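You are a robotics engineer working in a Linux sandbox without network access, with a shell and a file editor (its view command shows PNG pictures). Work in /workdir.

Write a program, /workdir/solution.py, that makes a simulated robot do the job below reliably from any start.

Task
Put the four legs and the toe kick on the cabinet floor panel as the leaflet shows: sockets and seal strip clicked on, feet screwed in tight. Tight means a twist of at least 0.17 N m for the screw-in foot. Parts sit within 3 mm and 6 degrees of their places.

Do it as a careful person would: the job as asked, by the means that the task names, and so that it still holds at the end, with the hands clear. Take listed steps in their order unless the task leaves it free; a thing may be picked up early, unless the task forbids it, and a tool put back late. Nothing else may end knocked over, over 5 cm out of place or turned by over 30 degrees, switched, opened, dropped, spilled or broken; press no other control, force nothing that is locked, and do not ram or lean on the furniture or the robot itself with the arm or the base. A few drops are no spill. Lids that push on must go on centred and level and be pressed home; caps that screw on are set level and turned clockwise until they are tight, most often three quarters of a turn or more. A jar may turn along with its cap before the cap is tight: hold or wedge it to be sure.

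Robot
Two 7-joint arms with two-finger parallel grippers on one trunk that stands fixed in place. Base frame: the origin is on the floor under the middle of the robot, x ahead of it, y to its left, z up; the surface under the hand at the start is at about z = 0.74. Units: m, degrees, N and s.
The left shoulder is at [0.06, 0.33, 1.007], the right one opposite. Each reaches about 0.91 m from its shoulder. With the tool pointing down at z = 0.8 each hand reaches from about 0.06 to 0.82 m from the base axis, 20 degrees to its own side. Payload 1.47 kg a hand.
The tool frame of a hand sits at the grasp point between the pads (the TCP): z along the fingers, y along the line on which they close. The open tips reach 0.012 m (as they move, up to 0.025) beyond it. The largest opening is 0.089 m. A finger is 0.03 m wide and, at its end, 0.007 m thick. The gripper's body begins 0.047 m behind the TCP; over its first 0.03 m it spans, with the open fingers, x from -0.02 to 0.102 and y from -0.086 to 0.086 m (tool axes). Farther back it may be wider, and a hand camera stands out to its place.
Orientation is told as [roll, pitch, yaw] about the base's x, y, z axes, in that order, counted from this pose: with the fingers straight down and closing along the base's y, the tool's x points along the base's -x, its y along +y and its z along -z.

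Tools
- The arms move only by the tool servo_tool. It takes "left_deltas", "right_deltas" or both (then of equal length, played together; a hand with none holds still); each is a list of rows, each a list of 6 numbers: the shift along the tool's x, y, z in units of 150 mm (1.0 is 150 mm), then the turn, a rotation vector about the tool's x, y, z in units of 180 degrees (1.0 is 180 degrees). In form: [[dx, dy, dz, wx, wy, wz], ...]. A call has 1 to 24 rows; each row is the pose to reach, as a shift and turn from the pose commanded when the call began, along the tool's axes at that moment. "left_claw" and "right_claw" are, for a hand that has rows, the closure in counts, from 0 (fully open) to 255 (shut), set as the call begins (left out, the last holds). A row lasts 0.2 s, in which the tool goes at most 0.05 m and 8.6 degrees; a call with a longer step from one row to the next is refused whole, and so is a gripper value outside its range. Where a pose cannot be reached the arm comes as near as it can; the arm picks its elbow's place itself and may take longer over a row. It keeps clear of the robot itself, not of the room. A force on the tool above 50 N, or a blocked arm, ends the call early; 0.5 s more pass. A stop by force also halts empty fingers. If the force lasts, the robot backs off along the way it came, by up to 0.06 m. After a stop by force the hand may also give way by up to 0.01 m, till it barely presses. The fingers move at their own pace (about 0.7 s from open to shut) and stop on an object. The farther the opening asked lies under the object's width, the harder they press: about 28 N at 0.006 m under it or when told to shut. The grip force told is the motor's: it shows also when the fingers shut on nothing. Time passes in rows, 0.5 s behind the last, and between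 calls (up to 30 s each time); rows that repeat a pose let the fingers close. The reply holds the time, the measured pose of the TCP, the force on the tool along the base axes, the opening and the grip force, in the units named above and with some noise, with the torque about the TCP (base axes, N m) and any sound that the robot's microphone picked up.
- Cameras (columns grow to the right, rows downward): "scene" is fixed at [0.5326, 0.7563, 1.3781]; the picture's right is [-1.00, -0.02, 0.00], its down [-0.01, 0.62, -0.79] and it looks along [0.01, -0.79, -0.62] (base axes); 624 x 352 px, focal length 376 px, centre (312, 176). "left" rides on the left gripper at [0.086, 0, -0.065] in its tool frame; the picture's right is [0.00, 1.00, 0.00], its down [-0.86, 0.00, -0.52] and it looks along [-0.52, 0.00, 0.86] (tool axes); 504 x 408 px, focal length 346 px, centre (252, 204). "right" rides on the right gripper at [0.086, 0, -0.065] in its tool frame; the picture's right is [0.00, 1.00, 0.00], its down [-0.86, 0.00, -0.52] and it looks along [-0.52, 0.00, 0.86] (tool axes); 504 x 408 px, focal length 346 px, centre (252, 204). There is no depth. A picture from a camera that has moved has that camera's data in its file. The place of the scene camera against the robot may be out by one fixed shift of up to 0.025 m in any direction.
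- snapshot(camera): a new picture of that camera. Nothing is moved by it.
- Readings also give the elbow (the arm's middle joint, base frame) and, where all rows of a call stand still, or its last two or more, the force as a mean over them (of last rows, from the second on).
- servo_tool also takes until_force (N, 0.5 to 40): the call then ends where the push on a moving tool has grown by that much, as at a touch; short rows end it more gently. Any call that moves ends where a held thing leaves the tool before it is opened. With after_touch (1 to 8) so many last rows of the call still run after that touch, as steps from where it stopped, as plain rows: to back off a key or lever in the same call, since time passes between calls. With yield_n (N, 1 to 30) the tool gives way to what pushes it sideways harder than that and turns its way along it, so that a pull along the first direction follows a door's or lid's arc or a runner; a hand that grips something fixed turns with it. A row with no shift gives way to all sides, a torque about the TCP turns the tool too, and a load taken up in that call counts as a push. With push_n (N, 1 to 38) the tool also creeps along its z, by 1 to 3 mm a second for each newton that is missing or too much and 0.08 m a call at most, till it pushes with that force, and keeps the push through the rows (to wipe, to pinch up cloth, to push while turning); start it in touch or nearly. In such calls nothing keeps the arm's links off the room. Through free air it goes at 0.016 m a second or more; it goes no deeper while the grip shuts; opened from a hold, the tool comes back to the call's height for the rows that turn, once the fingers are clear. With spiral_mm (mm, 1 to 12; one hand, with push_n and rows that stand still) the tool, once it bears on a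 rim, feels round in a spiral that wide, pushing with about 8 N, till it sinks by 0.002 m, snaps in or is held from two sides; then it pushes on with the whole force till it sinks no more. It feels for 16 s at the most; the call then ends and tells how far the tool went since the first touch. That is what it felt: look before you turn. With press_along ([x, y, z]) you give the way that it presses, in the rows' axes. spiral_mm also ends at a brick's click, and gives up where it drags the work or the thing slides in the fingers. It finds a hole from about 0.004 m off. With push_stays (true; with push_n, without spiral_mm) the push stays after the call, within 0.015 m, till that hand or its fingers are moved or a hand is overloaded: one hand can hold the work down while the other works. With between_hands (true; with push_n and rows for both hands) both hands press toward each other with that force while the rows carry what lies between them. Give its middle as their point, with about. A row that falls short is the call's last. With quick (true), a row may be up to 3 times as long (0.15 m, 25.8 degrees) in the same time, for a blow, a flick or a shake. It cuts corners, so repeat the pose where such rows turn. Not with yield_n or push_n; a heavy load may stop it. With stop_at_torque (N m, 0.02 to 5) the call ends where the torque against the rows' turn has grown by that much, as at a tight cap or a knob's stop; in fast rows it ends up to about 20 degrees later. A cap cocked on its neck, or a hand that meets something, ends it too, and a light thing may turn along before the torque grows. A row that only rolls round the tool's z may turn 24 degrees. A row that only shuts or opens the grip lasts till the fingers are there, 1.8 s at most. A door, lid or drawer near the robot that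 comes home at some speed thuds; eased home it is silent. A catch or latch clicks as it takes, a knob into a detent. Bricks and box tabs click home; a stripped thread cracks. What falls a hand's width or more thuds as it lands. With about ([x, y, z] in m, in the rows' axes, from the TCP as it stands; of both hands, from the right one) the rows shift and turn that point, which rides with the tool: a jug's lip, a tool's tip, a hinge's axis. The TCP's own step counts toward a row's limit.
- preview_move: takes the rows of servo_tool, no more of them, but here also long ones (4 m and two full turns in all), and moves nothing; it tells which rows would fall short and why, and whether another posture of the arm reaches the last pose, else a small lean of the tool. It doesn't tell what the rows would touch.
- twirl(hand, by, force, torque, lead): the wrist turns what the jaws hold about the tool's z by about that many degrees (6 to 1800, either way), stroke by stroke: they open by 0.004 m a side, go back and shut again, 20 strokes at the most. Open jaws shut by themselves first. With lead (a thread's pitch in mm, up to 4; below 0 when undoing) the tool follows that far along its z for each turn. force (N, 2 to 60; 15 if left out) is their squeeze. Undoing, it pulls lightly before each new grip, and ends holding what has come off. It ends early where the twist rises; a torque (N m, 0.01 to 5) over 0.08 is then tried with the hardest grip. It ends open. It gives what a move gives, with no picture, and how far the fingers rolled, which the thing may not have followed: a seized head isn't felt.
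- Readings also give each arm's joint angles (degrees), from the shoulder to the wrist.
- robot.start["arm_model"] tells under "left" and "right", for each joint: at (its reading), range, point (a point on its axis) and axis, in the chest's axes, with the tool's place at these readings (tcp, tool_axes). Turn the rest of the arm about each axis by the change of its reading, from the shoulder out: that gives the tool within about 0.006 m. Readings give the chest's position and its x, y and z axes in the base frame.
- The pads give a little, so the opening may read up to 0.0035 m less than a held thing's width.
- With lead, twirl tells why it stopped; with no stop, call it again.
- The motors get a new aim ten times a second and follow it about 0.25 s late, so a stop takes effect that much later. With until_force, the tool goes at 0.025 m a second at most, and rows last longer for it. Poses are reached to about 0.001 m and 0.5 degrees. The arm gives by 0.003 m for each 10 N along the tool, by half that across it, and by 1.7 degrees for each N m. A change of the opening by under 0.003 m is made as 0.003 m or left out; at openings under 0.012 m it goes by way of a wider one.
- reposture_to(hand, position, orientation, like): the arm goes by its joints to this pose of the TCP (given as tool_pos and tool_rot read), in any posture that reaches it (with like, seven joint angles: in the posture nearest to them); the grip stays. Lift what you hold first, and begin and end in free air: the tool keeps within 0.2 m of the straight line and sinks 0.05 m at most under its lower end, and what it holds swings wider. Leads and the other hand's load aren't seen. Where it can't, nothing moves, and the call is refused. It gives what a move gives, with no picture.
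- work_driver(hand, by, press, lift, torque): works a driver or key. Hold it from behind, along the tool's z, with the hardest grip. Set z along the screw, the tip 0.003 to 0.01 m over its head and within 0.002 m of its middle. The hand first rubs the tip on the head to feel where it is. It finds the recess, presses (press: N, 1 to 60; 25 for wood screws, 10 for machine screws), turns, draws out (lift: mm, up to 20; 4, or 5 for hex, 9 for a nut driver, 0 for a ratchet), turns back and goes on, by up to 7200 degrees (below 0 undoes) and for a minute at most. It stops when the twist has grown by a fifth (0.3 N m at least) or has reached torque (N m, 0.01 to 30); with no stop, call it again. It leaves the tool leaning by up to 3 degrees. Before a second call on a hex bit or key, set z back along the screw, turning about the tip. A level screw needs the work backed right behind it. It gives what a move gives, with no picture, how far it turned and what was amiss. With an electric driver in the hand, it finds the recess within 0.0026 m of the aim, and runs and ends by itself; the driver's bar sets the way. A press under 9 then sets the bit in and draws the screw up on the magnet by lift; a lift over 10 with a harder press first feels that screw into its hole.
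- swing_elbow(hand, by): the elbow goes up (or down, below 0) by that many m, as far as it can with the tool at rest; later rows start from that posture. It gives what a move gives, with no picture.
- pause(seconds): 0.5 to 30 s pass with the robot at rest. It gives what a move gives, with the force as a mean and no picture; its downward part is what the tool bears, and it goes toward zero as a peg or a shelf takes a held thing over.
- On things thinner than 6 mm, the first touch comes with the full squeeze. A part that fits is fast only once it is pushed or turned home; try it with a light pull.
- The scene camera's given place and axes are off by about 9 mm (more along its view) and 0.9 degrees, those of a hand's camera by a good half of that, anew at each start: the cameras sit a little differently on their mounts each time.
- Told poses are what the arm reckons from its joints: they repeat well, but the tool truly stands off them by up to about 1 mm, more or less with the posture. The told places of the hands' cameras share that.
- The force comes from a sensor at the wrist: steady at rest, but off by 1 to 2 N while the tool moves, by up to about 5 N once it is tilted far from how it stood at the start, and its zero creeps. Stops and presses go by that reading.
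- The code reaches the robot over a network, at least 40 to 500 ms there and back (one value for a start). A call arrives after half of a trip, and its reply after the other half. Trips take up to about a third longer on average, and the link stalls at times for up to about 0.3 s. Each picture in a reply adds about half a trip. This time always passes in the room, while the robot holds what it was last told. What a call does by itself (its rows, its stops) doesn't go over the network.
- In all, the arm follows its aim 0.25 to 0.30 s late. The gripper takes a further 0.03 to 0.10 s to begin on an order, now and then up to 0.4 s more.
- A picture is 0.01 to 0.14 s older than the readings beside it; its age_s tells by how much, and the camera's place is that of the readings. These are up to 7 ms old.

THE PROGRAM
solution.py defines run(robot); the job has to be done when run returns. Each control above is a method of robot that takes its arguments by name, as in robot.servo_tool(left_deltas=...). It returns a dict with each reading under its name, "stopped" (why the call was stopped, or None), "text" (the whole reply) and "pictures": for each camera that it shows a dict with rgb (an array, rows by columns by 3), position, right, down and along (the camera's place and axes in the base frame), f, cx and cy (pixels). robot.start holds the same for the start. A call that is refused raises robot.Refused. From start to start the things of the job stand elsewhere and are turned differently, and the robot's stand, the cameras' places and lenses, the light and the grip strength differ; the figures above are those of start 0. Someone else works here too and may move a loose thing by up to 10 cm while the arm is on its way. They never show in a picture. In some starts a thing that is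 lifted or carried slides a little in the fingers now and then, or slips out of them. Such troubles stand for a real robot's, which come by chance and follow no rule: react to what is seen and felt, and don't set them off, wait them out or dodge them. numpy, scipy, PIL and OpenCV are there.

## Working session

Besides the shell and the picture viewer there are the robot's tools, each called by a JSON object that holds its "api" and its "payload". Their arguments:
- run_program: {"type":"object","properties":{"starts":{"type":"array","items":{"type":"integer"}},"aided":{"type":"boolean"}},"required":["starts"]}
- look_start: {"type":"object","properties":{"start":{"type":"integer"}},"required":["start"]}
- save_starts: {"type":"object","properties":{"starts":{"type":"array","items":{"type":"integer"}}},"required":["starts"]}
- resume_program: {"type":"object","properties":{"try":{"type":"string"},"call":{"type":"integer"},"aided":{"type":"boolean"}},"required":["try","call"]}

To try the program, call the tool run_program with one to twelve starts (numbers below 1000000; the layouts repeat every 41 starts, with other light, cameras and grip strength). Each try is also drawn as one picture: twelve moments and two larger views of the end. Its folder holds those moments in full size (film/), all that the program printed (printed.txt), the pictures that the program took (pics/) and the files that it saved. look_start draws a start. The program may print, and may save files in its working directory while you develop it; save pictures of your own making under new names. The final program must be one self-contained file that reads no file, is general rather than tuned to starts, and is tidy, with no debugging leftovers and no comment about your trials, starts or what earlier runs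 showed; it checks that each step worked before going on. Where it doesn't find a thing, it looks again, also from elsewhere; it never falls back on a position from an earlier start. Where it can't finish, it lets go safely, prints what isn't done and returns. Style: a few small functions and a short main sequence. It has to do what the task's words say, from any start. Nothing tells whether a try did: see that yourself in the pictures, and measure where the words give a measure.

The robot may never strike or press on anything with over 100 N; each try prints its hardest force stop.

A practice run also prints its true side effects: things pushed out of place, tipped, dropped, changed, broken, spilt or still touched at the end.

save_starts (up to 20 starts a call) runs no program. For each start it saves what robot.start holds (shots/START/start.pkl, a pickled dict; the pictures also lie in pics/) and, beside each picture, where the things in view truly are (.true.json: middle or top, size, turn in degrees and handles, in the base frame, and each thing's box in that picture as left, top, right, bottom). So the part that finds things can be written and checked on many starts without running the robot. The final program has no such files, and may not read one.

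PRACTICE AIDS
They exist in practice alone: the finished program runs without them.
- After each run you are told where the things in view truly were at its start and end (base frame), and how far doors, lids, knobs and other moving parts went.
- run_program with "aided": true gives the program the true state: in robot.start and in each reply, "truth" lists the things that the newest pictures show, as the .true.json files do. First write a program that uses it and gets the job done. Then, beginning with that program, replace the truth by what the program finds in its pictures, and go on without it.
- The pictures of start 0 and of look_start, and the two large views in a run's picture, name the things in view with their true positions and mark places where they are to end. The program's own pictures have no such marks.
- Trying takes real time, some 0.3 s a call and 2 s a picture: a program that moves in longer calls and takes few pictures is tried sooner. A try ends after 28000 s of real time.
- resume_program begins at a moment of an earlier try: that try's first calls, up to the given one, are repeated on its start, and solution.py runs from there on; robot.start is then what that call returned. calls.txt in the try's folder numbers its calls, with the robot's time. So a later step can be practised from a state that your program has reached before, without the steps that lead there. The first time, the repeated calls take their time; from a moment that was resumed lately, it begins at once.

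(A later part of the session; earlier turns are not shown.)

{"api": "run_program", "payload": {"starts": [0,2,4,6,8,10,12,15,16,19,21,22], "aided": true}}

```text
start 0: the program ran to its end; ended at 3331 s after 1450 calls; force stops 0; side effects: lg seal on the floor; picture: runs/023_start0/film.png
truly, at the start (base frame, m): cabinet floor panel middle [0.589, -0.009, 0.749], turned -92.0 degrees; leg tube middle [0.458, -0.227, 0.782], turned -90.0 degrees; leg tube middle [0.536, -0.227, 0.782], turned -90.0 degrees; leg tube middle [0.614, -0.227, 0.782], turned -90.0 degrees; leg tube middle [0.692, -0.227, 0.782], turned -90.0 degrees; toe kick clip middle [0.663, 0.303, 0.768], turned -94.0 degrees; toe kick clip middle [0.657, 0.214, 0.768], turned -94.0 degrees; toe kick middle [0.58, 0.387, 0.796], turned 176.0 degrees; leg socket middle [0.463, 0.318, 0.766], turned -94.0 degrees; screw-in foot middle [0.458, -0.307, 0.768], turned -90.0 degrees; leg socket middle [0.456, 0.228, 0.766], turned -94.0 degrees; screw-in foot middle [0.536, -0.307, 0.768], turned -90.0 degrees; leg socket middle [0.554, 0.311, 0.766], turned -94.0 degrees; screw-in foot middle [0.614, -0.307, 0.768], turned -90.0 degrees; leg socket middle [0.548, 0.221, 0.766], turned -94.0 degrees; screw-in foot middle [0.692, -0.307, 0.768], turned -90.0 degrees
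truly, at the end (base frame, m): cabinet floor panel middle [0.589, -0.008, 0.749], turned -92.0 degrees; leg tube middle [0.538, 0.098, 0.8], turned 177.0 degrees; leg tube middle [0.692, 0.094, 0.8], turned -3.0 degrees; leg tube middle [0.686, -0.117, 0.8], turned -93.0 degrees; leg tube middle [0.531, -0.112, 0.8], turned 87.0 degrees; toe kick clip middle [0.532, 0.099, 0.79], turned -92.0 degrees; toe kick clip middle [0.525, -0.111, 0.79], turned -92.0 degrees; toe kick middle [0.496, -0.005, 0.806], turned -92.0 degrees; leg socket middle [0.531, -0.111, 0.765], turned -92.0 degrees; screw-in foot middle [0.692, 0.094, 0.836], turned 170.0 degrees; leg socket middle [0.686, -0.117, 0.764], turned 88.0 degrees; screw-in foot middle [0.531, -0.112, 0.836], turned -159.0 degrees; leg socket middle [0.538, 0.098, 0.764], turned 88.0 degrees; screw-in foot middle [0.686, -0.117, 0.836], turned 79.0 degrees; leg socket middle [0.692, 0.094, 0.764], turned -92.0 degrees; screw-in foot middle [0.538, 0.098, 0.836], turned -102.0 degrees
Trying again: the tube was let go for practice.
Trying again: the tube was let go for practice.
Trying again: the tube is not seen between the fingers.
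Trying again: the tube is not where it was.
Trying again: the foot was let go for practice.
Trying again: the foot was let go for practice.
Trying again: the foot was let go for practice.
Trying again: the foot is not seen between the fingers.
Trying again: the seal strip was let go for practice.
Trying again: no seal strip is found that can be taken.
Trying again: no seal strip is found that can be taken.
Trying again: no seal strip is found that can be taken.
Giving up: no seal strip is found that can be taken.
Not done: 1 x seal strip.

start 2: the program ran to its end; ended at 2663 s after 1299 calls; force stops 0; side effects: none; picture: runs/023_start2/film.png
truly, at the start (base frame, m): cabinet floor panel middle [0.54, 0.065, 0.749], turned -89.0 degrees; leg tube middle [0.408, -0.177, 0.782], turned -90.0 degrees; leg tube middle [0.486, -0.177, 0.782], turned -90.0 degrees; leg tube middle [0.564, -0.177, 0.782], turned -90.0 degrees; leg tube middle [0.642, -0.177, 0.782], turned -90.0 degrees; toe kick clip middle [0.607, 0.387, 0.768], turned -97.0 degrees; toe kick clip middle [0.596, 0.298, 0.768], turned -97.0 degrees; toe kick middle [0.528, 0.474, 0.796], turned 173.0 degrees; leg socket middle [0.407, 0.411, 0.766], turned -97.0 degrees; screw-in foot middle [0.408, -0.257, 0.768], turned -90.0 degrees; leg socket middle [0.396, 0.321, 0.766], turned -97.0 degrees; screw-in foot middle [0.486, -0.257, 0.768], turned -90.0 degrees; leg socket middle [0.499, 0.4, 0.766], turned -97.0 degrees; screw-in foot middle [0.564, -0.257, 0.768], turned -90.0 degrees; leg socket middle [0.488, 0.311, 0.766], turned -97.0 degrees; screw-in foot middle [0.642, -0.257, 0.768], turned -90.0 degrees
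truly, at the end (base frame, m): cabinet floor panel middle [0.539, 0.066, 0.749], turned -89.0 degrees; leg tube middle [0.641, -0.038, 0.8], turned -90.0 degrees; leg tube middle [0.483, 0.17, 0.8], turned -90.0 degrees; leg tube middle [0.638, 0.172, 0.8], turned 0.0 degrees; leg tube middle [0.486, -0.04, 0.8], turned 90.0 degrees; toe kick clip middle [0.476, 0.17, 0.79], turned -90.0 degrees; toe kick clip middle [0.48, -0.04, 0.79], turned -90.0 degrees; toe kick middle [0.445, 0.065, 0.806], turned -89.0 degrees; leg socket middle [0.486, -0.04, 0.765], turned -89.0 degrees; screw-in foot middle [0.486, -0.04, 0.836], turned 85.0 degrees; leg socket middle [0.641, -0.038, 0.765], turned -89.0 degrees; screw-in foot middle [0.638, 0.172, 0.836], turned -40.0 degrees; leg socket middle [0.638, 0.172, 0.764], turned 91.0 degrees; screw-in foot middle [0.483, 0.17, 0.836], turned -66.0 degrees; leg socket middle [0.483, 0.17, 0.764], turned -89.0 degrees; screw-in foot middle [0.641, -0.038, 0.836], turned 84.0 degrees
Trying again: the socket was let go for practice.
Trying again: the tube was let go for practice.
Trying again: the clip was let go for practice.
Trying again: the foot was let go for practice.
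Trying again: the foot was let go for practice.
Trying again: no foot is found that can be taken.
Trying again: the seal strip was let go for practice.
All parts are in their places.

start 4: the program ran to its end; ended at 2288 s after 1128 calls; force stops 0; side effects: none; picture: runs/023_start4/film.png
truly, at the start (base frame, m): cabinet floor panel middle [0.511, -0.059, 0.749], turned -91.0 degrees; leg tube middle [0.408, -0.277, 0.782], turned -90.0 degrees; leg tube middle [0.486, -0.277, 0.782], turned -90.0 degrees; leg tube middle [0.564, -0.277, 0.782], turned -90.0 degrees; leg tube middle [0.642, -0.277, 0.782], turned -90.0 degrees; toe kick clip middle [0.619, 0.309, 0.768], turned -84.0 degrees; toe kick clip middle [0.629, 0.219, 0.768], turned -84.0 degrees; toe kick middle [0.522, 0.376, 0.796], turned -174.0 degrees; leg socket middle [0.42, 0.286, 0.766], turned -84.0 degrees; screw-in foot middle [0.408, -0.357, 0.768], turned -90.0 degrees; leg socket middle [0.43, 0.197, 0.766], turned -84.0 degrees; screw-in foot middle [0.486, -0.357, 0.768], turned -90.0 degrees; leg socket middle [0.511, 0.297, 0.766], turned -84.0 degrees; screw-in foot middle [0.564, -0.357, 0.768], turned -90.0 degrees; leg socket middle [0.521, 0.207, 0.766], turned -84.0 degrees; screw-in foot middle [0.642, -0.357, 0.768], turned -90.0 degrees
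truly, at the end (base frame, m): cabinet floor panel middle [0.511, -0.059, 0.749], turned -91.0 degrees; leg tube middle [0.612, 0.045, 0.8], turned 178.0 degrees; leg tube middle [0.455, -0.164, 0.8], turned -92.0 degrees; leg tube middle [0.457, 0.046, 0.8], turned 88.0 degrees; leg tube middle [0.61, -0.166, 0.8], turned 88.0 degrees; toe kick clip middle [0.449, -0.163, 0.79], turned -93.0 degrees; toe kick clip middle [0.451, 0.047, 0.79], turned -92.0 degrees; toe kick middle [0.417, -0.058, 0.806], turned -91.0 degrees; leg socket middle [0.612, 0.045, 0.765], turned 89.0 degrees; screw-in foot middle [0.61, -0.166, 0.836], turned -69.0 degrees; leg socket middle [0.61, -0.166, 0.764], turned 89.0 degrees; screw-in foot middle [0.457, 0.047, 0.837], turned -129.0 degrees; leg socket middle [0.455, -0.164, 0.764], turned -91.0 degrees; screw-in foot middle [0.455, -0.164, 0.836], turned 22.0 degrees; leg socket middle [0.457, 0.046, 0.765], turned -91.0 degrees; screw-in foot middle [0.612, 0.045, 0.836], turned 173.0 degrees
Trying again: the tube was let go for practice.
Trying again: the tube is not where it was.
Trying again: the tube is not seen in its place.
Trying again: the tube was let go for practice.
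Trying again: the foot was let go for practice.
Trying again: the foot was let go for practice.
Trying again: the foot was let go for practice.
Trying again: the seal strip was let go for practice.
All parts are in their places.

start 6: the program ran to its end; ended at 2313 s after 1288 calls; force stops 0; side effects: none; picture: runs/023_start6/film.png
truly, at the start (base frame, m): cabinet floor panel middle [0.62, 0.0, 0.749], turned -90.0 degrees; leg tube middle [0.513, -0.218, 0.782], turned -92.0 degrees; leg tube middle [0.591, -0.221, 0.782], turned -92.0 degrees; leg tube middle [0.669, -0.224, 0.782], turned -92.0 degrees; leg tube middle [0.747, -0.227, 0.782], turned -92.0 degrees; toe kick clip middle [0.705, 0.33, 0.768], turned -83.0 degrees; toe kick clip middle [0.717, 0.24, 0.768], turned -83.0 degrees; toe kick middle [0.608, 0.395, 0.796], turned -173.0 degrees; leg socket middle [0.506, 0.305, 0.766], turned -83.0 degrees; screw-in foot middle [0.51, -0.298, 0.768], turned -92.0 degrees; leg socket middle [0.517, 0.215, 0.766], turned -83.0 degrees; screw-in foot middle [0.588, -0.301, 0.768], turned -92.0 degrees; leg socket middle [0.597, 0.316, 0.766], turned -83.0 degrees; screw-in foot middle [0.666, -0.304, 0.768], turned -92.0 degrees; leg socket middle [0.609, 0.227, 0.766], turned -83.0 degrees; screw-in foot middle [0.744, -0.307, 0.768], turned -92.0 degrees
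truly, at the end (base frame, m): cabinet floor panel middle [0.621, 0.0, 0.749], turned -90.0 degrees; leg tube middle [0.721, 0.105, 0.8], turned -91.0 degrees; leg tube middle [0.721, -0.105, 0.8], turned 180.0 degrees; leg tube middle [0.566, -0.105, 0.8], turned -91.0 degrees; leg tube middle [0.566, 0.105, 0.8], turned -1.0 degrees; toe kick clip middle [0.561, 0.105, 0.79], turned -90.0 degrees; toe kick clip middle [0.561, -0.105, 0.79], turned -90.0 degrees; toe kick middle [0.529, 0.0, 0.806], turned -90.0 degrees; leg socket middle [0.721, -0.105, 0.765], turned -90.0 degrees; screw-in foot middle [0.721, 0.105, 0.836], turned 178.0 degrees; leg socket middle [0.566, -0.105, 0.764], turned -90.0 degrees; screw-in foot middle [0.566, -0.105, 0.836], turned 83.0 degrees; leg socket middle [0.721, 0.105, 0.765], turned 90.0 degrees; screw-in foot middle [0.566, 0.105, 0.836], turned -97.0 degrees; leg socket middle [0.566, 0.105, 0.765], turned -90.0 degrees; screw-in foot middle [0.721, -0.105, 0.836], turned 83.0 degrees
Trying again: the socket was let go for practice.
Trying again: the socket was let go for practice.
Trying again: the socket was let go for practice.
Trying again: the tube was let go for practice.
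Trying again: the tube was let go for practice.
Trying again: the seal strip was let go for practice.
Trying again: the seal strip is not where it was.
Trying again: the seal strip slipped out of the fingers.
Trying again: the fingers shut to 0.000 m on the seal strip.
Giving up: the seal strip does not sit right in its place.
Not done: 1 x seal strip.

start 8: the program ran to its end; ended at 2054 s after 842 calls; force stops 1, the hardest at 50 N; side effects: lg socket1 on the floor; picture: runs/023_start8/film.png
truly, at the start (base frame, m): cabinet floor panel middle [0.615, 0.002, 0.749], turned -94.0 degrees; leg tube middle [0.508, -0.227, 0.782], turned -90.0 degrees; leg tube middle [0.586, -0.227, 0.782], turned -90.0 degrees; leg tube middle [0.664, -0.227, 0.782], turned -90.0 degrees; leg tube middle [0.742, -0.227, 0.782], turned -90.0 degrees; toe kick clip middle [0.706, 0.337, 0.768], turned -85.0 degrees; toe kick clip middle [0.714, 0.248, 0.768], turned -85.0 degrees; toe kick middle [0.611, 0.406, 0.796], turned -175.0 degrees; leg socket middle [0.506, 0.32, 0.766], turned -85.0 degrees; screw-in foot middle [0.508, -0.307, 0.768], turned -90.0 degrees; leg socket middle [0.514, 0.23, 0.766], turned -85.0 degrees; screw-in foot middle [0.586, -0.307, 0.768], turned -90.0 degrees; leg socket middle [0.598, 0.328, 0.766], turned -85.0 degrees; screw-in foot middle [0.664, -0.307, 0.768], turned -90.0 degrees; leg socket middle [0.606, 0.238, 0.766], turned -85.0 degrees; screw-in foot middle [0.742, -0.307, 0.768], turned -90.0 degrees
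truly, at the end (base frame, m): cabinet floor panel middle [0.615, 0.002, 0.749], turned -95.0 degrees; leg tube middle [0.508, -0.227, 0.782], turned -90.0 degrees; leg tube middle [0.586, -0.227, 0.782], turned -90.0 degrees; leg tube middle [0.664, -0.227, 0.782], turned -90.0 degrees; leg tube middle [0.742, -0.227, 0.782], turned -90.0 degrees; toe kick clip middle [0.706, 0.337, 0.768], turned -85.0 degrees; toe kick clip middle [0.714, 0.248, 0.768], turned -85.0 degrees; toe kick middle [0.611, 0.406, 0.796], turned -175.0 degrees; screw-in foot middle [0.508, -0.307, 0.768], turned -90.0 degrees; leg socket middle [0.724, 0.098, 0.766], turned -95.0 degrees; screw-in foot middle [0.586, -0.307, 0.768], turned -90.0 degrees; leg socket middle [0.569, 0.111, 0.765], turned 85.0 degrees; screw-in foot middle [0.664, -0.307, 0.768], turned -90.0 degrees; leg socket middle [0.707, -0.111, 0.765], turned -95.0 degrees; screw-in foot middle [0.742, -0.307, 0.768], turned -90.0 degrees; seal strip middle [0.625, -0.39, 0.774], turned 0.0 degrees
Trying again: the socket was let go for practice.
Trying again: the fingers shut to 0.059 m on the socket.
Trying again: the fingers shut to 0.059 m on the socket.
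Trying again: the socket was let go for practice.
Trying again: the socket slipped out of the fingers.
Trying again: the socket slipped out of the fingers.
Trying again: no socket is found that can be taken.
Trying again: no socket is found that can be taken.
Trying again: no socket is found that can be taken.
Trying again: no socket is found that can be taken.
Giving up: no socket is found that can be taken.
Not done: 1 x socket.
Not done: 4 x tube.
Not done: 2 x clip.
Not done: 4 x foot.
Not done: 1 x toe kick.
Not done: 1 x seal strip.

start 10: the program ran to its end; ended at 1733 s after 938 calls; force stops 0; side effects: none; picture: runs/023_start10/film.png
truly, at the start (base frame, m): cabinet floor panel middle [0.561, -0.052, 0.749], turned -92.0 degrees; leg tube middle [0.458, -0.277, 0.782], turned -90.0 degrees; leg tube middle [0.536, -0.277, 0.782], turned -90.0 degrees; leg tube middle [0.614, -0.277, 0.782], turned -90.0 degrees; leg tube middle [0.692, -0.277, 0.782], turned -90.0 degrees; toe kick clip middle [0.648, 0.282, 0.768], turned -94.0 degrees; toe kick clip middle [0.642, 0.192, 0.768], turned -94.0 degrees; toe kick middle [0.565, 0.364, 0.796], turned 176.0 degrees; leg socket middle [0.448, 0.295, 0.766], turned -94.0 degrees; screw-in foot middle [0.458, -0.357, 0.768], turned -90.0 degrees; leg socket middle [0.442, 0.205, 0.766], turned -94.0 degrees; screw-in foot middle [0.536, -0.357, 0.768], turned -90.0 degrees; leg socket middle [0.54, 0.289, 0.766], turned -94.0 degrees; screw-in foot middle [0.614, -0.357, 0.768], turned -90.0 degrees; leg socket middle [0.534, 0.199, 0.766], turned -94.0 degrees; screw-in foot middle [0.692, -0.357, 0.768], turned -90.0 degrees
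truly, at the end (base frame, m): cabinet floor panel middle [0.56, -0.052, 0.749], turned -91.0 degrees; leg tube middle [0.663, 0.051, 0.8], turned -2.0 degrees; leg tube middle [0.657, -0.159, 0.8], turned -93.0 degrees; leg tube middle [0.508, 0.055, 0.8], turned -92.0 degrees; toe kick clip middle [0.501, 0.055, 0.79], turned -94.0 degrees; toe kick middle [0.466, -0.048, 0.806], turned -91.0 degrees; screw-in foot middle [0.508, 0.055, 0.836], turned 172.0 degrees; leg socket middle [0.657, -0.159, 0.764], turned 89.0 degrees; screw-in foot middle [0.657, -0.159, 0.836], turned 108.0 degrees; leg socket middle [0.663, 0.051, 0.765], turned 89.0 degrees; screw-in foot middle [0.502, -0.155, 0.836], turned 53.0 degrees; leg socket middle [0.508, 0.055, 0.764], turned 89.0 degrees; screw-in foot middle [0.663, 0.051, 0.836], turned 173.0 degrees; leg board middle [0.575, -0.354, 0.758], turned -90.0 degrees; socket board middle [0.559, 0.278, 0.75], turned -94.0 degrees
Trying again: the tube was let go for practice.
Trying again: the fingers met something on the way down to the clip.
Trying again: the foot was let go for practice.
Trying again: the seal strip was let go for practice.
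All parts are in their places.

start 12: the program ran to its end; ended at 1502 s after 883 calls; force stops 0; side effects: none; picture: runs/023_start12/film.png
truly, at the start (base frame, m): cabinet floor panel middle [0.507, 0.044, 0.749], turned -91.0 degrees; leg tube middle [0.408, -0.177, 0.782], turned -90.0 degrees; leg tube middle [0.486, -0.177, 0.782], turned -90.0 degrees; leg tube middle [0.564, -0.177, 0.782], turned -90.0 degrees; leg tube middle [0.642, -0.177, 0.782], turned -90.0 degrees; toe kick clip middle [0.599, 0.356, 0.768], turned -95.0 degrees; toe kick clip middle [0.592, 0.267, 0.768], turned -95.0 degrees; toe kick middle [0.516, 0.44, 0.796], turned 175.0 degrees; leg socket middle [0.399, 0.372, 0.766], turned -95.0 degrees; screw-in foot middle [0.408, -0.257, 0.768], turned -90.0 degrees; leg socket middle [0.392, 0.283, 0.766], turned -95.0 degrees; screw-in foot middle [0.486, -0.257, 0.768], turned -90.0 degrees; leg socket middle [0.49, 0.365, 0.766], turned -95.0 degrees; screw-in foot middle [0.564, -0.257, 0.768], turned -90.0 degrees; leg socket middle [0.483, 0.275, 0.766], turned -95.0 degrees; screw-in foot middle [0.642, -0.257, 0.768], turned -90.0 degrees
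truly, at the end (base frame, m): cabinet floor panel middle [0.508, 0.044, 0.749], turned -91.0 degrees; leg tube middle [0.605, -0.062, 0.8], turned -92.0 degrees; leg tube middle [0.425, 0.203, 0.774], turned -51.0 degrees; leg tube middle [0.564, -0.177, 0.782], turned -90.0 degrees; leg tube middle [0.642, -0.177, 0.782], turned -90.0 degrees; toe kick clip middle [0.599, 0.356, 0.768], turned -95.0 degrees; toe kick clip middle [0.592, 0.267, 0.768], turned -95.0 degrees; toe kick middle [0.516, 0.44, 0.796], turned 175.0 degrees; leg socket middle [0.451, -0.06, 0.764], turned -91.0 degrees; screw-in foot middle [0.408, -0.257, 0.768], turned -90.0 degrees; leg socket middle [0.61, 0.148, 0.765], turned -91.0 degrees; screw-in foot middle [0.486, -0.257, 0.768], turned -90.0 degrees; leg socket middle [0.606, -0.062, 0.765], turned -91.0 degrees; screw-in foot middle [0.564, -0.257, 0.768], turned -90.0 degrees; leg socket middle [0.455, 0.151, 0.765], turned -91.0 degrees; screw-in foot middle [0.642, -0.257, 0.768], turned -90.0 degrees
Trying again: the socket was let go for practice.
Trying again: the socket was let go for practice.
Trying again: the socket does not go in.
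Trying again: the tube was let go for practice.
Trying again: no tube is found that can be taken.
Trying again: no tube is found that can be taken.
Trying again: no tube is found that can be taken.
Giving up: no tube is found that can be taken.
Not done: 3 x tube.
Not done: 2 x clip.
Not done: 4 x foot.
Not done: 1 x toe kick.
Not done: 1 x seal strip.

start 15: the program ran to its end; ended at 1364 s after 671 calls; force stops 0; side effects: lg leg1 on the floor; picture: runs/023_start15/film.png
truly, at the start (base frame, m): cabinet floor panel middle [0.511, -0.04, 0.749], turned -84.0 degrees; leg tube middle [0.408, -0.277, 0.782], turned -90.0 degrees; leg tube middle [0.486, -0.277, 0.782], turned -90.0 degrees; leg tube middle [0.564, -0.277, 0.782], turned -90.0 degrees; leg tube middle [0.642, -0.277, 0.782], turned -90.0 degrees; toe kick clip middle [0.617, 0.288, 0.768], turned -94.0 degrees; toe kick clip middle [0.61, 0.199, 0.768], turned -94.0 degrees; toe kick middle [0.534, 0.372, 0.796], turned 176.0 degrees; leg socket middle [0.417, 0.304, 0.766], turned -94.0 degrees; screw-in foot middle [0.408, -0.357, 0.768], turned -90.0 degrees; leg socket middle [0.41, 0.214, 0.766], turned -94.0 degrees; screw-in foot middle [0.486, -0.357, 0.768], turned -90.0 degrees; leg socket middle [0.508, 0.297, 0.766], turned -94.0 degrees; screw-in foot middle [0.564, -0.357, 0.768], turned -90.0 degrees; leg socket middle [0.502, 0.207, 0.766], turned -94.0 degrees; screw-in foot middle [0.642, -0.357, 0.768], turned -90.0 degrees
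truly, at the end (base frame, m): cabinet floor panel middle [0.512, -0.04, 0.749], turned -84.0 degrees; leg tube middle [0.447, 0.059, 0.8], turned 96.0 degrees; leg tube middle [0.601, 0.075, 0.8], turned -84.0 degrees; toe kick clip middle [0.617, 0.288, 0.768], turned -94.0 degrees; toe kick clip middle [0.61, 0.199, 0.768], turned -94.0 degrees; toe kick middle [0.534, 0.372, 0.796], turned 176.0 degrees; screw-in foot middle [0.408, -0.357, 0.768], turned -90.0 degrees; leg socket middle [0.623, -0.134, 0.765], turned 96.0 degrees; screw-in foot middle [0.564, -0.357, 0.768], turned -90.0 degrees; leg socket middle [0.447, 0.059, 0.765], turned -84.0 degrees; screw-in foot middle [0.642, -0.357, 0.768], turned -90.0 degrees; seal strip middle [0.525, -0.44, 0.774], turned 0.0 degrees; leg board middle [0.525, -0.355, 0.758], turned -90.0 degrees; socket board middle [0.528, 0.285, 0.75], turned -94.0 degrees
Trying again: the tube was let go for practice.
Trying again: no tube is found that can be taken.
Trying again: no tube is found that can be taken.
Trying again: no tube is found that can be taken.
Trying again: no tube is found that can be taken.
Giving up: no tube is found that can be taken.
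Not done: 1 x tube.
Not done: 2 x clip.
Not done: 4 x foot.
Not done: 1 x toe kick.
Not done: 1 x seal strip.

start 16: the program ran to its end; ended at 2837 s after 1204 calls; force stops 0; side effects: lg foot1 on the floor; picture: runs/023_start16/film.png
truly, at the start (base frame, m): cabinet floor panel middle [0.561, 0.112, 0.749], turned 0.0 degrees; leg tube middle [0.457, -0.133, 0.782], turned -90.0 degrees; leg tube middle [0.535, -0.133, 0.782], turned -90.0 degrees; leg tube middle [0.613, -0.133, 0.782], turned -90.0 degrees; leg tube middle [0.691, -0.132, 0.782], turned -90.0 degrees; toe kick clip middle [0.666, 0.426, 0.768], turned -92.0 degrees; toe kick clip middle [0.663, 0.336, 0.768], turned -92.0 degrees; toe kick middle [0.58, 0.506, 0.796], turned 178.0 degrees; leg socket middle [0.466, 0.433, 0.766], turned -92.0 degrees; screw-in foot middle [0.457, -0.213, 0.768], turned -90.0 degrees; leg socket middle [0.463, 0.343, 0.766], turned -92.0 degrees; screw-in foot middle [0.535, -0.213, 0.768], turned -90.0 degrees; leg socket middle [0.558, 0.429, 0.766], turned -92.0 degrees; screw-in foot middle [0.613, -0.213, 0.768], turned -90.0 degrees; leg socket middle [0.554, 0.339, 0.766], turned -92.0 degrees; screw-in foot middle [0.691, -0.212, 0.768], turned -90.0 degrees
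truly, at the end (base frame, m): cabinet floor panel middle [0.561, 0.111, 0.749], turned 0.0 degrees; leg tube middle [0.456, 0.211, 0.8], turned 90.0 degrees; leg tube middle [0.666, 0.056, 0.8], turned -91.0 degrees; leg tube middle [0.666, 0.211, 0.8], turned -1.0 degrees; toe kick clip middle [0.666, 0.049, 0.79], turned 0.0 degrees; toe kick middle [0.58, 0.506, 0.796], turned 178.0 degrees; leg socket middle [0.666, 0.211, 0.764], turned 0.0 degrees; screw-in foot middle [0.016, -0.697, 0.018], turned -71.0 degrees; leg socket middle [0.456, 0.211, 0.765], turned 0.0 degrees; screw-in foot middle [0.666, 0.056, 0.836], turned 82.0 degrees; leg socket middle [0.666, 0.056, 0.765], turned 0.0 degrees; screw-in foot middle [0.666, 0.211, 0.836], turned 173.0 degrees; seal strip middle [0.575, -0.296, 0.774], turned 0.0 degrees; socket board middle [0.577, 0.419, 0.75], turned -92.0 degrees
Trying again: the clip was let go for practice.
Trying again: the fingers shut to 0.000 m on the clip.
Trying again: the foot was let go for practice.
Trying again: the foot was let go for practice.
Trying again: no foot is found that can be taken.
Trying again: no foot is found that can be taken.
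Trying again: no foot is found that can be taken.
Trying again: no foot is found that can be taken.
Giving up: no foot is found that can be taken.
Not done: 1 x foot.
Not done: 1 x toe kick.
Not done: 1 x seal strip.

start 19: the program ran to its end; ended at 1589 s after 871 calls; force stops 1, the hardest at 50 N; side effects: none; picture: runs/023_start19/film.png
truly, at the start (base frame, m): cabinet floor panel middle [0.578, 0.108, 0.749], turned -87.0 degrees; leg tube middle [0.458, -0.127, 0.782], turned -90.0 degrees; leg tube middle [0.536, -0.127, 0.782], turned -90.0 degrees; leg tube middle [0.614, -0.127, 0.782], turned -90.0 degrees; leg tube middle [0.692, -0.127, 0.782], turned -90.0 degrees; toe kick clip middle [0.674, 0.445, 0.768], turned -88.0 degrees; toe kick clip middle [0.677, 0.355, 0.768], turned -88.0 degrees; toe kick middle [0.582, 0.519, 0.796], turned -178.0 degrees; leg socket middle [0.473, 0.438, 0.766], turned -88.0 degrees; screw-in foot middle [0.458, -0.207, 0.768], turned -90.0 degrees; leg socket middle [0.476, 0.348, 0.766], turned -88.0 degrees; screw-in foot middle [0.536, -0.207, 0.768], turned -90.0 degrees; leg socket middle [0.565, 0.442, 0.766], turned -88.0 degrees; screw-in foot middle [0.614, -0.207, 0.768], turned -90.0 degrees; leg socket middle [0.568, 0.352, 0.766], turned -88.0 degrees; screw-in foot middle [0.692, -0.207, 0.768], turned -90.0 degrees
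truly, at the end (base frame, m): cabinet floor panel middle [0.578, 0.108, 0.749], turned -87.0 degrees; leg tube middle [0.519, 0.211, 0.8], turned 93.0 degrees; leg tube middle [0.683, 0.008, 0.8], turned 1.0 degrees; leg tube middle [0.674, 0.218, 0.8], turned 3.0 degrees; leg tube middle [0.528, 0.001, 0.8], turned 3.0 degrees; toe kick clip middle [0.513, 0.211, 0.79], turned -88.0 degrees; toe kick clip middle [0.522, 0.001, 0.79], turned -87.0 degrees; toe kick middle [0.582, 0.519, 0.796], turned -178.0 degrees; leg socket middle [0.528, 0.001, 0.765], turned -87.0 degrees; screw-in foot middle [0.466, -0.204, 0.774], turned -84.0 degrees; leg socket middle [0.683, 0.008, 0.765], turned -87.0 degrees; screw-in foot middle [0.536, -0.207, 0.768], turned -90.0 degrees; leg socket middle [0.674, 0.218, 0.765], turned 93.0 degrees; screw-in foot middle [0.683, 0.009, 0.836], turned 178.0 degrees; leg socket middle [0.519, 0.211, 0.765], turned -87.0 degrees; screw-in foot middle [0.692, -0.207, 0.768], turned -90.0 degrees
Trying again: the tube was let go for practice.
Trying again: the foot was let go for practice.
Trying again: the foot is not seen between the fingers.
Trying again: the foot is not seen between the fingers.
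Trying again: the foot is not seen between the fingers.
Trying again: the foot is not where it was.
Trying again: the foot is not where it was.
Trying again: the foot is not where it was.
Trying again: the foot is not where it was.
Giving up: the foot is not where it was.
Not done: 3 x foot.
Not done: 1 x toe kick.
Not done: 1 x seal strip.

start 21: the program ran to its end; ended at 1251 s after 619 calls; force stops 0; side effects: none; picture: runs/023_start21/film.png
truly, at the start (base frame, m): cabinet floor panel middle [0.62, 0.0, 0.749], turned -90.0 degrees; leg tube middle [0.511, -0.214, 0.782], turned -93.0 degrees; leg tube middle [0.589, -0.219, 0.782], turned -93.0 degrees; leg tube middle [0.667, -0.224, 0.782], turned -93.0 degrees; leg tube middle [0.744, -0.228, 0.782], turned -93.0 degrees; toe kick clip middle [0.716, 0.32, 0.768], turned -97.0 degrees; toe kick clip middle [0.705, 0.231, 0.768], turned -97.0 degrees; toe kick middle [0.637, 0.407, 0.796], turned 173.0 degrees; leg socket middle [0.516, 0.344, 0.766], turned -97.0 degrees; screw-in foot middle [0.506, -0.294, 0.768], turned -93.0 degrees; leg socket middle [0.505, 0.255, 0.766], turned -97.0 degrees; screw-in foot middle [0.584, -0.299, 0.768], turned -93.0 degrees; leg socket middle [0.608, 0.333, 0.766], turned -97.0 degrees; screw-in foot middle [0.662, -0.303, 0.768], turned -93.0 degrees; leg socket middle [0.597, 0.244, 0.766], turned -97.0 degrees; screw-in foot middle [0.74, -0.308, 0.768], turned -93.0 degrees
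truly, at the end (base frame, m): cabinet floor panel middle [0.621, 0.0, 0.749], turned -90.0 degrees; leg tube middle [0.721, 0.105, 0.8], turned -91.0 degrees; toe kick clip middle [0.716, 0.32, 0.768], turned -97.0 degrees; toe kick clip middle [0.705, 0.231, 0.768], turned -97.0 degrees; toe kick middle [0.637, 0.407, 0.796], turned 173.0 degrees; leg socket middle [0.566, 0.105, 0.765], turned 90.0 degrees; leg socket middle [0.721, 0.105, 0.765], turned -90.0 degrees
Trying again: the tube was let go for practice.
Trying again: the tube was let go for practice.
Trying again: the tube was let go for practice.
Trying again: the fingers met something on the way down to the tube.
Trying again: the fingers met something on the way down to the tube.
Trying again: the fingers met something on the way down to the tube.
Giving up: no tube is found that can be taken.
Not done: 2 x tube.
Not done: 2 x clip.
Not done: 4 x foot.
Not done: 1 x toe kick.
Not done: 1 x seal strip.

start 22: the program ran to its end; ended at 1961 s after 1032 calls; force stops 0; side effects: none; picture: runs/023_start22/film.png
truly, at the start (base frame, m): cabinet floor panel middle [0.604, 0.096, 0.749], turned 178.0 degrees; leg tube middle [0.508, -0.127, 0.782], turned -90.0 degrees; leg tube middle [0.586, -0.127, 0.782], turned -90.0 degrees; leg tube middle [0.664, -0.127, 0.782], turned -90.0 degrees; leg tube middle [0.742, -0.127, 0.782], turned -90.0 degrees; toe kick clip middle [0.697, 0.423, 0.768], turned -91.0 degrees; toe kick clip middle [0.696, 0.333, 0.768], turned -91.0 degrees; toe kick middle [0.609, 0.501, 0.796], turned 179.0 degrees; leg socket middle [0.496, 0.426, 0.766], turned -91.0 degrees; screw-in foot middle [0.508, -0.207, 0.768], turned -90.0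 degrees; leg socket middle [0.495, 0.336, 0.766], turned -91.0 degrees; screw-in foot middle [0.586, -0.207, 0.768], turned -90.0 degrees; leg socket middle [0.588, 0.425, 0.766], turned -91.0 degrees; screw-in foot middle [0.664, -0.207, 0.768], turned -90.0 degrees; leg socket middle [0.587, 0.335, 0.766], turned -91.0 degrees; screw-in foot middle [0.742, -0.207, 0.768], turned -90.0 degrees
truly, at the end (base frame, m): cabinet floor panel middle [0.604, 0.096, 0.749], turned 178.0 degrees; leg tube middle [0.704, -0.008, 0.8], turned -3.0 degrees; leg tube middle [0.71, 0.147, 0.8], turned -3.0 degrees; leg tube middle [0.501, 0.155, 0.8], turned 177.0 degrees; leg tube middle [0.495, 0.0, 0.8], turned 177.0 degrees; toe kick clip middle [0.501, 0.161, 0.79], turned 179.0 degrees; toe kick clip middle [0.711, 0.154, 0.79], turned 179.0 degrees; toe kick middle [0.606, 0.19, 0.806], turned 178.0 degrees; leg socket middle [0.71, 0.147, 0.764], turned -2.0 degrees; screw-in foot middle [0.704, -0.008, 0.836], turned 83.0 degrees; leg socket middle [0.705, -0.008, 0.765], turned 178.0 degrees; screw-in foot middle [0.71, 0.147, 0.836], turned 174.0 degrees; leg socket middle [0.495, 0.0, 0.764], turned 178.0 degrees; screw-in foot middle [0.495, 0.0, 0.836], turned 80.0 degrees; leg socket middle [0.501, 0.155, 0.764], turned -2.0 degrees; screw-in foot middle [0.501, 0.155, 0.836], turned 170.0 degrees
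Trying again: the tube was let go for practice.
Trying again: the tube was let go for practice.
Trying again: no tube is found that can be taken.
Trying again: the foot was let go for practice.
Trying again: the seal strip was let go for practice.
All parts are in their places.
```

```bash
cd /workdir; for s in 0 2 4 6 8 10; do echo "== $s"; awk '/^[0-9]/{n=$1} /^#/{print n, $0}' runs/023_start$s/log.txt | grep -E "DROP|TROUBLE|MEND|stray|REFUSED|handover" | grep -v "for practice" | cut -c1-170; done
```

```text
== 0
213 # DROP tube [458.7 -226.0 876.9 | -0.0 -0.0 180.0]
246 # stray tube 1.42 [387.9 -235.0 778.8 | 91.4 -54.8 -78.2] 91
246 # ===== handover tube right cost 2.2 [387.9 -235.0 778.8 | 91.4 -54.8 -78.2] [13.8 8.0 -46.0 | 180.0 75.8 30.0] [0.0 -0.0 -7.6 | 180.0 0.0 -60.0]
329 # DROP tube [626.3 -179.5 949.2 | 0.4 0.1 179.0]
376 # TROUBLE the tube is not seen between the fingers
410 # stray tube 1.43 [591.5 -213.1 812.7 | 39.6 4.5 6.6] 40
444 # TROUBLE the tube is not where it was
683 # DROP foot [690.7 -307.3 894.7 | -0.0 0.0 14.9]
804 # DROP foot [534.3 -274.8 941.3 | 0.1 -0.1 6.5]
838 # stray foot 1.32 [525.6 -274.8 785.9 | 66.3 -1.5 -26.9] 66
838 # ===== handover foot left cost 3.3 [525.6 -274.8 785.9 | 66.3 -1.5 -26.9] [0.0 17.7 -38.5 | -0.0 83.7 -90.0] [-0.0 0.0 -1.2 | 180.0 0.0 180.0]
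942 # DROP foot [668.0 -245.8 942.5 | 0.1 0.0 36.4]
975 # stray foot 1.41 [722.1 -299.6 757.3 | 177.0 2.1 11.6] 176
975 # ===== handover foot left cost 3.3 [722.1 -299.6 757.3 | 177.0 2.1 11.6] [-6.0 7.2 -51.1 | 0.0 33.6 -50.0] [-0.0 -0.0 -1.2 | -180.0 0.0 -135.0]
1002 # TROUBLE the foot is not seen between the fingers
1149 # DROP seal strip [506.0 -69.6 952.4 | 0.2 -0.2 73.1]
1182 # stray seal strip 0.92 [372.3 -276.1 753.7 | 29.6 -0.2 89.9] 30
1191 # stray seal strip 0.94 [501.8 -47.8 746.7 | 126.8 -1.2 83.6] 127
1202 # stray seal strip 0.87 [489.9 -4.5 868.4 | 2.3 1.5 -93.4] 3
1213 # stray seal strip 1.07 [369.4 257.2 752.9 | 29.3 0.4 89.3] 29
1224 # stray seal strip 0.92 [375.2 -305.8 759.5 | 26.3 -2.4 88.4] 26
1224 # TROUBLE no seal strip is found that can be taken
1256 # stray seal strip 0.89 [371.7 -304.6 753.3 | 30.0 -0.2 90.0] 30
1265 # stray seal strip 0.84 [488.6 -4.1 868.0 | 13.6 -1.2 -90.6] 14
1276 # stray seal strip 0.92 [399.2 -146.4 756.2 | 12.7 -1.7 -2.0] 13
1287 # stray seal strip 1.0 [373.6 273.2 760.5 | 27.8 3.2 92.0] 28
1298 # stray seal strip 0.94 [376.4 -268.5 761.6 | 26.6 -2.1 88.6] 27
1298 # TROUBLE no seal strip is found that can be taken
1330 # stray seal strip 0.79 [281.6 -144.1 774.3 | 0.4 1.4 139.1] 1
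1339 # stray seal strip 0.88 [488.6 -4.1 867.9 | 13.4 -1.3 -90.6] 14
1350 # stray seal strip 0.87 [511.2 -7.9 756.0 | 126.7 -0.7 88.9] 127
1361 # stray seal strip 1.05 [370.3 271.4 754.6 | 29.5 1.3 90.1] 30
1372 # stray seal strip 0.92 [374.1 -268.4 757.2 | 27.4 -0.6 89.5] 27
1372 # TROUBLE no seal strip is found that can be taken
1404 # stray seal strip 0.96 [370.4 131.5 752.6 | 29.3 -0.4 89.7] 29
1413 # stray seal strip 0.83 [488.4 -4.2 867.8 | 12.9 -1.4 -90.5] 13
1424 # stray seal strip 0.86 [490.2 -4.4 868.9 | 1.0 1.0 -92.9] 1
1435 # stray seal strip 0.94 [379.0 260.3 752.6 | 116.8 1.0 90.0] 117
1446 # stray seal strip 0.92 [375.6 -295.8 760.3 | 26.6 -2.2 88.5] 27
1446 # TROUBLE no seal strip is found that can be taken
== 2
85 # DROP socket [484.5 190.2 910.8 | -0.4 -0.4 -94.2]
118 # stray socket 1.61 [502.9 240.7 738.7 | 176.0 -4.1 -107.8] 174
118 # ===== handover socket right cost 3.7 [502.9 240.7 738.7 | 176.0 -4.1 -107.8] [7.6 0.0 -35.3 | 0.0 34.1 -180.0] [-0.0 -0.0 6.4 | 180.0 0.0 -90.0]
301 # DROP tube [619.4 126.5 948.9 | -0.3 0.1 -23.2]
605 # DROP clip [600.4 296.2 891.2 | -0.1 0.1 -96.7]
702 # DROP foot [499.3 74.2 963.1 | 0.0 0.2 121.0]
735 # stray foot 1.2 [524.3 81.2 786.1 | 66.3 1.4 61.2] 66
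896 # DROP foot [575.9 14.1 960.3 | -0.1 0.1 83.4]
929 # stray foot 1.35 [580.0 7.7 785.6 | 65.4 12.1 9.6] 66
929 # TROUBLE no foot is found that can be taken
961 # stray foot 1.24 [580.9 12.2 785.4 | 27.5 -5.9 32.0] 28
1235 # DROP seal strip [489.4 -170.9 927.2 | -0.1 0.1 37.8]
== 4
210 # DROP tube [454.0 -163.8 937.9 | 0.0 -0.1 179.7]
247 # TROUBLE the tube is not where it was
314 # TROUBLE the tube is not seen in its place
345 # stray tube 1.56 [572.0 -126.5 774.6 | 89.0 -55.8 143.7] 89
345 # ===== handover tube left cost 2.7 [572.0 -126.5 774.6 | 89.0 -55.8 143.7] [13.8 7.9 -54.1 | -0.0 -75.5 30.0] [-0.0 0.0 -7.6 | 180.0 0.0 120.0]
454 # DROP tube [640.5 -276.2 946.6 | -0.1 -0.2 -179.8]
488 # stray tube 1.47 [704.8 -281.7 776.8 | 90.1 -57.6 121.9] 90
488 # ===== handover tube left cost 6.4 [704.8 -281.7 776.8 | 90.1 -57.6 121.9] [14.2 8.2 -50.0 | -0.0 -89.9 30.0] [-1.8 -1.0 -5.7 | 180.0 -14.0 30.0]
672 # DROP foot [561.9 -356.5 854.7 | -0.0 -0.0 15.8]
705 # stray foot 1.45 [589.6 -356.5 785.6 | 48.8 5.2 86.4] 49
792 # DROP foot [483.9 -357.1 854.4 | -0.0 0.0 15.5]
825 # stray foot 1.44 [511.4 -360.6 785.3 | 48.7 8.4 76.1] 49
912 # DROP foot [407.4 -356.2 934.1 | 0.0 0.1 15.5]
946 # stray foot 1.36 [466.2 -320.7 787.3 | 65.7 -4.8 68.9] 66
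1063 # DROP seal strip [504.7 -377.4 914.9 | 0.3 -0.1 14.9]
== 6
87 # DROP socket [670.7 -46.0 910.0 | 0.3 -0.0 -89.2]
120 # stray socket 1.68 [647.3 37.6 757.3 | -179.3 -1.4 -89.8] 178
120 # ===== handover socket left cost 3.2 [647.3 37.6 757.3 | -179.3 -1.4 -89.8] [0.0 6.7 -35.9 | 0.0 29.3 -90.0] [-0.0 0.0 6.4 | 180.0 0.0 180.0]
178 # DROP socket [608.3 227.2 911.1 | 0.0 0.1 -82.8]
251 # DROP socket [649.6 177.1 910.1 | 0.2 -0.3 -85.5]
284 # stray socket 1.46 [620.3 107.5 776.8 | 176.9 -71.9 44.5] 108
284 # ===== handover socket right cost 2.3 [620.3 107.5 776.8 | 176.9 -71.9 44.5] [13.6 -0.0 -24.7 | 0.0 86.9 -180.0] [-0.0 -0.0 6.4 | 180.0 0.0 -90.0]
373 # DROP tube [513.2 -217.3 878.6 | 0.0 0.0 177.6]
471 # DROP tube [642.6 -197.7 948.1 | 0.1 0.1 177.6]
505 # stray tube 1.48 [749.7 -194.2 777.7 | 90.0 -1.0 90.3] 90
505 # ===== handover tube left cost 2.4 [749.7 -194.2 777.7 | 90.0 -1.0 90.3] [0.0 14.2 -58.2 | -0.0 -60.0 90.0] [-0.0 0.0 -7.6 | 180.0 0.0 180.0]
993 # DROP seal strip [608.8 -322.6 915.1 | 0.2 0.2 12.8]
1031 # TROUBLE the seal strip is not where it was
1074 # TROUBLE the seal strip slipped out of the fingers
1114 # TROUBLE the fingers shut to 0.000 m on the seal strip
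1179 # MEND seal strip False [0.0 1.7 0.2 | 0.3 -0.1 -0.1]
1214 # MEND seal strip False [-2.4 0.4 -0.7 | -1.9 -1.0 -1.0]
1249 # MEND seal strip False [2.1 1.8 -0.4 | -1.7 -1.3 -1.0]
1284 # MEND seal strip False [-6.9 1.2 -0.4 | -0.2 -0.1 0.0]
1284 # TROUBLE the seal strip does not sit right in its place
== 8
87 # DROP socket [603.2 55.6 908.2 | -0.1 0.2 -90.2]
127 # TROUBLE the fingers shut to 0.059 m on the socket
167 # TROUBLE the fingers shut to 0.059 m on the socket
272 # DROP socket [536.1 225.1 908.8 | 0.2 -0.2 -8.9]
305 # stray socket 1.58 [548.6 246.9 790.6 | 1.8 -25.0 -88.1] 25
392 # TROUBLE the socket slipped out of the fingers
434 # TROUBLE the socket slipped out of the fingers
465 # stray socket 0.84 [395.7 -224.1 762.8 | 99.5 3.3 -92.5] 99
476 # stray socket 0.7 [422.0 95.9 785.9 | 71.2 -1.1 -91.5] 71
487 # stray socket 0.44 [433.6 -206.9 790.3 | 19.4 -88.1 57.8] 88
498 # stray socket 0.79 [400.3 368.0 754.3 | 156.1 -2.5 -87.0] 156
509 # stray socket 0.81 [408.8 -346.7 758.6 | 113.0 -18.6 167.2] 112
540 # TROUBLE no socket is found that can be taken
572 # stray socket 0.84 [396.5 -223.1 764.6 | 160.4 -80.7 -162.7] 99
583 # stray socket 0.7 [421.8 95.3 785.5 | 71.0 -1.4 -91.7] 71
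594 # stray socket 0.4 [916.1 -36.8 777.3 | -99.1 -60.6 -151.5] 94
605 # stray socket 0.78 [395.3 365.3 744.6 | 155.5 -1.8 -87.1] 155
616 # stray socket 0.73 [424.6 -359.4 777.1 | -87.6 -60.7 -32.3] 89
616 # TROUBLE no socket is found that can be taken
648 # stray socket 0.86 [394.0 235.6 757.8 | -174.8 -57.3 174.9] 123
657 # stray socket 0.54 [449.9 111.4 798.7 | -101.1 -58.0 -138.2] 96
668 # stray socket 0.4 [915.8 -37.2 777.4 | -98.1 -54.9 -153.2] 95
679 # stray socket 0.82 [400.0 367.6 751.4 | -177.7 -21.3 -178.6] 159
690 # stray socket 0.78 [424.0 -359.4 777.5 | -86.4 -60.0 -32.3] 88
690 # TROUBLE no socket is found that can be taken
722 # stray socket 0.86 [395.1 -223.9 762.3 | 99.5 3.1 -92.0] 100
731 # stray socket 0.56 [446.8 111.0 799.4 | -101.0 -57.2 -138.5] 96
742 # stray socket 0.47 [924.2 -37.6 766.9 | 125.8 -82.3 -14.9] 95
753 # stray socket 0.8 [400.9 368.7 752.9 | -179.6 -21.4 -178.1] 159
764 # stray socket 0.73 [414.2 -354.2 766.6 | 13.8 -89.4 -134.6] 89
764 # TROUBLE no socket is found that can be taken
796 # stray socket 0.86 [393.2 232.0 755.4 | 126.1 -5.8 -86.7] 126
805 # stray socket 0.67 [424.5 95.6 789.2 | 71.5 -1.2 -91.7] 71
816 # stray socket 0.45 [924.9 -37.0 765.3 | 140.5 -84.1 -29.7] 95
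827 # stray socket 0.78 [404.8 365.4 737.4 | -179.8 3.2 -92.5] 177
838 # stray socket 0.77 [400.8 -346.3 771.1 | -11.5 -0.6 2.6] 11
838 # TROUBLE no socket is found that can be taken
== 10
269 # DROP tube [596.2 -103.7 948.3 | -0.2 0.3 93.3]
302 # stray tube 1.43 [617.2 -160.3 770.7 | 90.1 -12.0 27.9] 90
302 # ===== handover tube left cost 2.3 [617.2 -160.3 770.7 | 90.1 -12.0 27.9] [2.9 16.2 -50.0 | 0.0 89.9 -100.0] [-0.0 0.0 -7.6 | 180.0 0.0 165.0]
386 # TROUBLE the fingers met something on the way down to the clip
722 # DROP foot [618.8 -226.0 960.8 | -0.2 -0.2 3.5]
755 # stray foot 1.41 [597.3 -218.2 782.8 | 36.6 -8.8 -82.8] 38
873 # DROP seal strip [574.5 -440.2 873.0 | 0.0 -0.0 0.2]
```

```bash
cd /workdir; for s in 12 15 16 19 21 22; do echo "== $s"; awk '/^[0-9]/{n=$1} /^#/{print n, $0}' runs/023_start$s/log.txt | grep -E "DROP|TROUBLE|MEND|stray|REFUSED|handover" | grep -v "for practice" | grep -vE "stray [a-z ]+ (0\.|1\.0)" | cut -c1-170; done
```

```text
== 12
85 # DROP socket [453.8 151.3 911.5 | 0.2 -0.4 -90.8]
187 # DROP socket [541.2 69.6 909.5 | -0.2 0.1 -91.8]
220 # stray socket 1.82 [577.3 -25.8 758.4 | 179.2 1.0 -90.4] 179
220 # ===== handover socket left cost 3.3 [577.3 -25.8 758.4 | 179.2 1.0 -90.4] [0.0 7.0 -35.7 | 0.0 30.8 -90.0] [-0.0 0.0 6.4 | 180.0 0.0 180.0]
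541 # TROUBLE the socket does not go in
749 # DROP tube [455.0 135.5 950.6 | -0.1 -0.1 -9.0]
783 # stray tube 1.48 [449.0 230.4 770.1 | 100.6 -49.4 130.9] 97
783 # TROUBLE no tube is found that can be taken
815 # stray tube 1.49 [448.2 229.4 768.0 | 103.6 -49.3 128.4] 99
815 # TROUBLE no tube is found that can be taken
847 # stray tube 1.47 [448.8 230.5 769.4 | 102.7 -48.8 129.3] 98
847 # TROUBLE no tube is found that can be taken
879 # stray tube 1.49 [448.4 229.9 768.9 | 103.3 -49.2 128.8] 99
879 # TROUBLE no tube is found that can be taken
== 15
213 # DROP tube [407.6 -279.8 948.0 | -0.0 0.0 179.9]
372 # TROUBLE no tube is found that can be taken
445 # TROUBLE no tube is found that can be taken
519 # TROUBLE no tube is found that can be taken
593 # TROUBLE no tube is found that can be taken
667 # stray tube 1.14 [216.0 -469.0 775.7 | 94.8 -51.0 -6.1] 93
667 # TROUBLE no tube is found that can be taken
== 16
364 # DROP clip [513.8 129.3 896.7 | -0.2 0.1 71.1]
431 # TROUBLE the fingers shut to 0.000 m on the clip
499 # DROP foot [578.3 -60.6 951.6 | 0.3 0.2 75.5]
739 # DROP foot [551.7 42.4 959.3 | 0.1 0.0 131.8]
772 # stray foot 1.37 [597.3 -65.4 738.0 | -178.2 -1.0 12.1] 178
814 # ===== handover foot right cost 3.5 [597.3 -65.4 738.0 | -178.2 -1.0 12.1] [4.5 -7.8 -51.4 | -0.0 32.0 120.0] [-0.0 -0.0 -1.2 | -180.0 0.0 -150.0]
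905 # TROUBLE no foot is found that can be taken
978 # TROUBLE no foot is found that can be taken
1052 # TROUBLE no foot is found that can be taken
1126 # TROUBLE no foot is found that can be taken
1200 # TROUBLE no foot is found that can be taken
== 19
329 # DROP tube [635.4 -84.2 947.6 | -0.1 -0.0 118.4]
362 # stray tube 1.53 [593.0 -17.1 789.5 | 46.0 -50.4 -130.3] 64
458 # DROP foot [457.4 -206.2 883.4 | 0.2 0.1 15.6]
504 # TROUBLE the foot is not seen between the fingers
550 # TROUBLE the foot is not seen between the fingers
596 # TROUBLE the foot is not seen between the fingers
723 # TROUBLE the foot is not where it was
759 # TROUBLE the foot is not where it was
795 # TROUBLE the foot is not where it was
831 # TROUBLE the foot is not where it was
867 # TROUBLE the foot is not where it was
== 21
222 # DROP tube [637.5 -144.0 947.6 | -0.3 0.1 121.5]
299 # DROP tube [699.8 -115.4 947.5 | 0.3 -0.4 -81.9]
332 # stray tube 1.42 [607.0 -75.7 777.7 | 86.9 -9.8 -117.4] 87
332 # ===== handover tube left cost 2.1 [607.0 -75.7 777.7 | 86.9 -9.8 -117.4] [2.8 16.1 -49.1 | -180.0 87.0 80.0] [-0.0 0.0 -7.6 | 180.0 0.0 165.0]
468 # DROP tube [670.8 -212.6 948.2 | 0.1 0.3 -10.6]
501 # stray tube 1.43 [728.2 -285.0 774.8 | 91.5 11.4 45.2] 92
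501 # ===== handover tube left cost 5.7 [728.2 -285.0 774.8 | 91.5 11.4 45.2] [-4.8 13.1 -58.6 | 0.0 -58.5 110.0] [-0.0 0.0 -7.6 | 180.0 0.0 180.0]
508 # TROUBLE the fingers met something on the way down to the tube
539 # stray tube 1.44 [728.0 -285.1 774.8 | 91.8 11.0 45.0] 92
539 # ===== handover tube left cost 6.2 [728.0 -285.1 774.8 | 91.8 11.0 45.0] [-4.8 13.1 -58.6 | 0.0 58.2 -70.0] [-0.0 0.0 -7.6 | 180.0 0.0 180.0]
546 # TROUBLE the fingers met something on the way down to the tube
577 # stray tube 1.45 [728.0 -284.8 775.0 | 91.2 11.4 45.0] 91
577 # ===== handover tube left cost 8.8 [728.0 -284.8 775.0 | 91.2 11.4 45.0] [-4.8 13.2 -58.5 | 0.0 -58.8 110.0] [-0.0 0.0 -7.6 | 180.0 0.0 180.0]
584 # TROUBLE the fingers met something on the way down to the tube
615 # stray tube 1.44 [728.3 -285.4 775.9 | 93.7 12.7 45.9] 94
615 # TROUBLE no tube is found that can be taken
== 22
203 # DROP tube [508.7 -126.3 913.5 | -0.1 -0.0 -179.9]
313 # DROP tube [495.6 0.3 937.9 | -0.4 -0.3 178.0]
415 # TROUBLE no tube is found that can be taken
447 # stray tube 1.27 [490.4 -84.6 756.1 | 124.9 5.5 5.3] 125
447 # ===== handover tube left cost 2.6 [490.4 -84.6 756.1 | 124.9 5.5 5.3] [0.0 16.4 -51.4 | -0.0 85.1 -90.0] [-0.0 0.0 -7.6 | 180.0 0.0 180.0]
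814 # DROP foot [742.7 -208.0 935.2 | -0.0 -0.1 15.5]
964 # DROP seal strip [625.9 -292.1 838.6 | 0.3 0.1 0.5]
```

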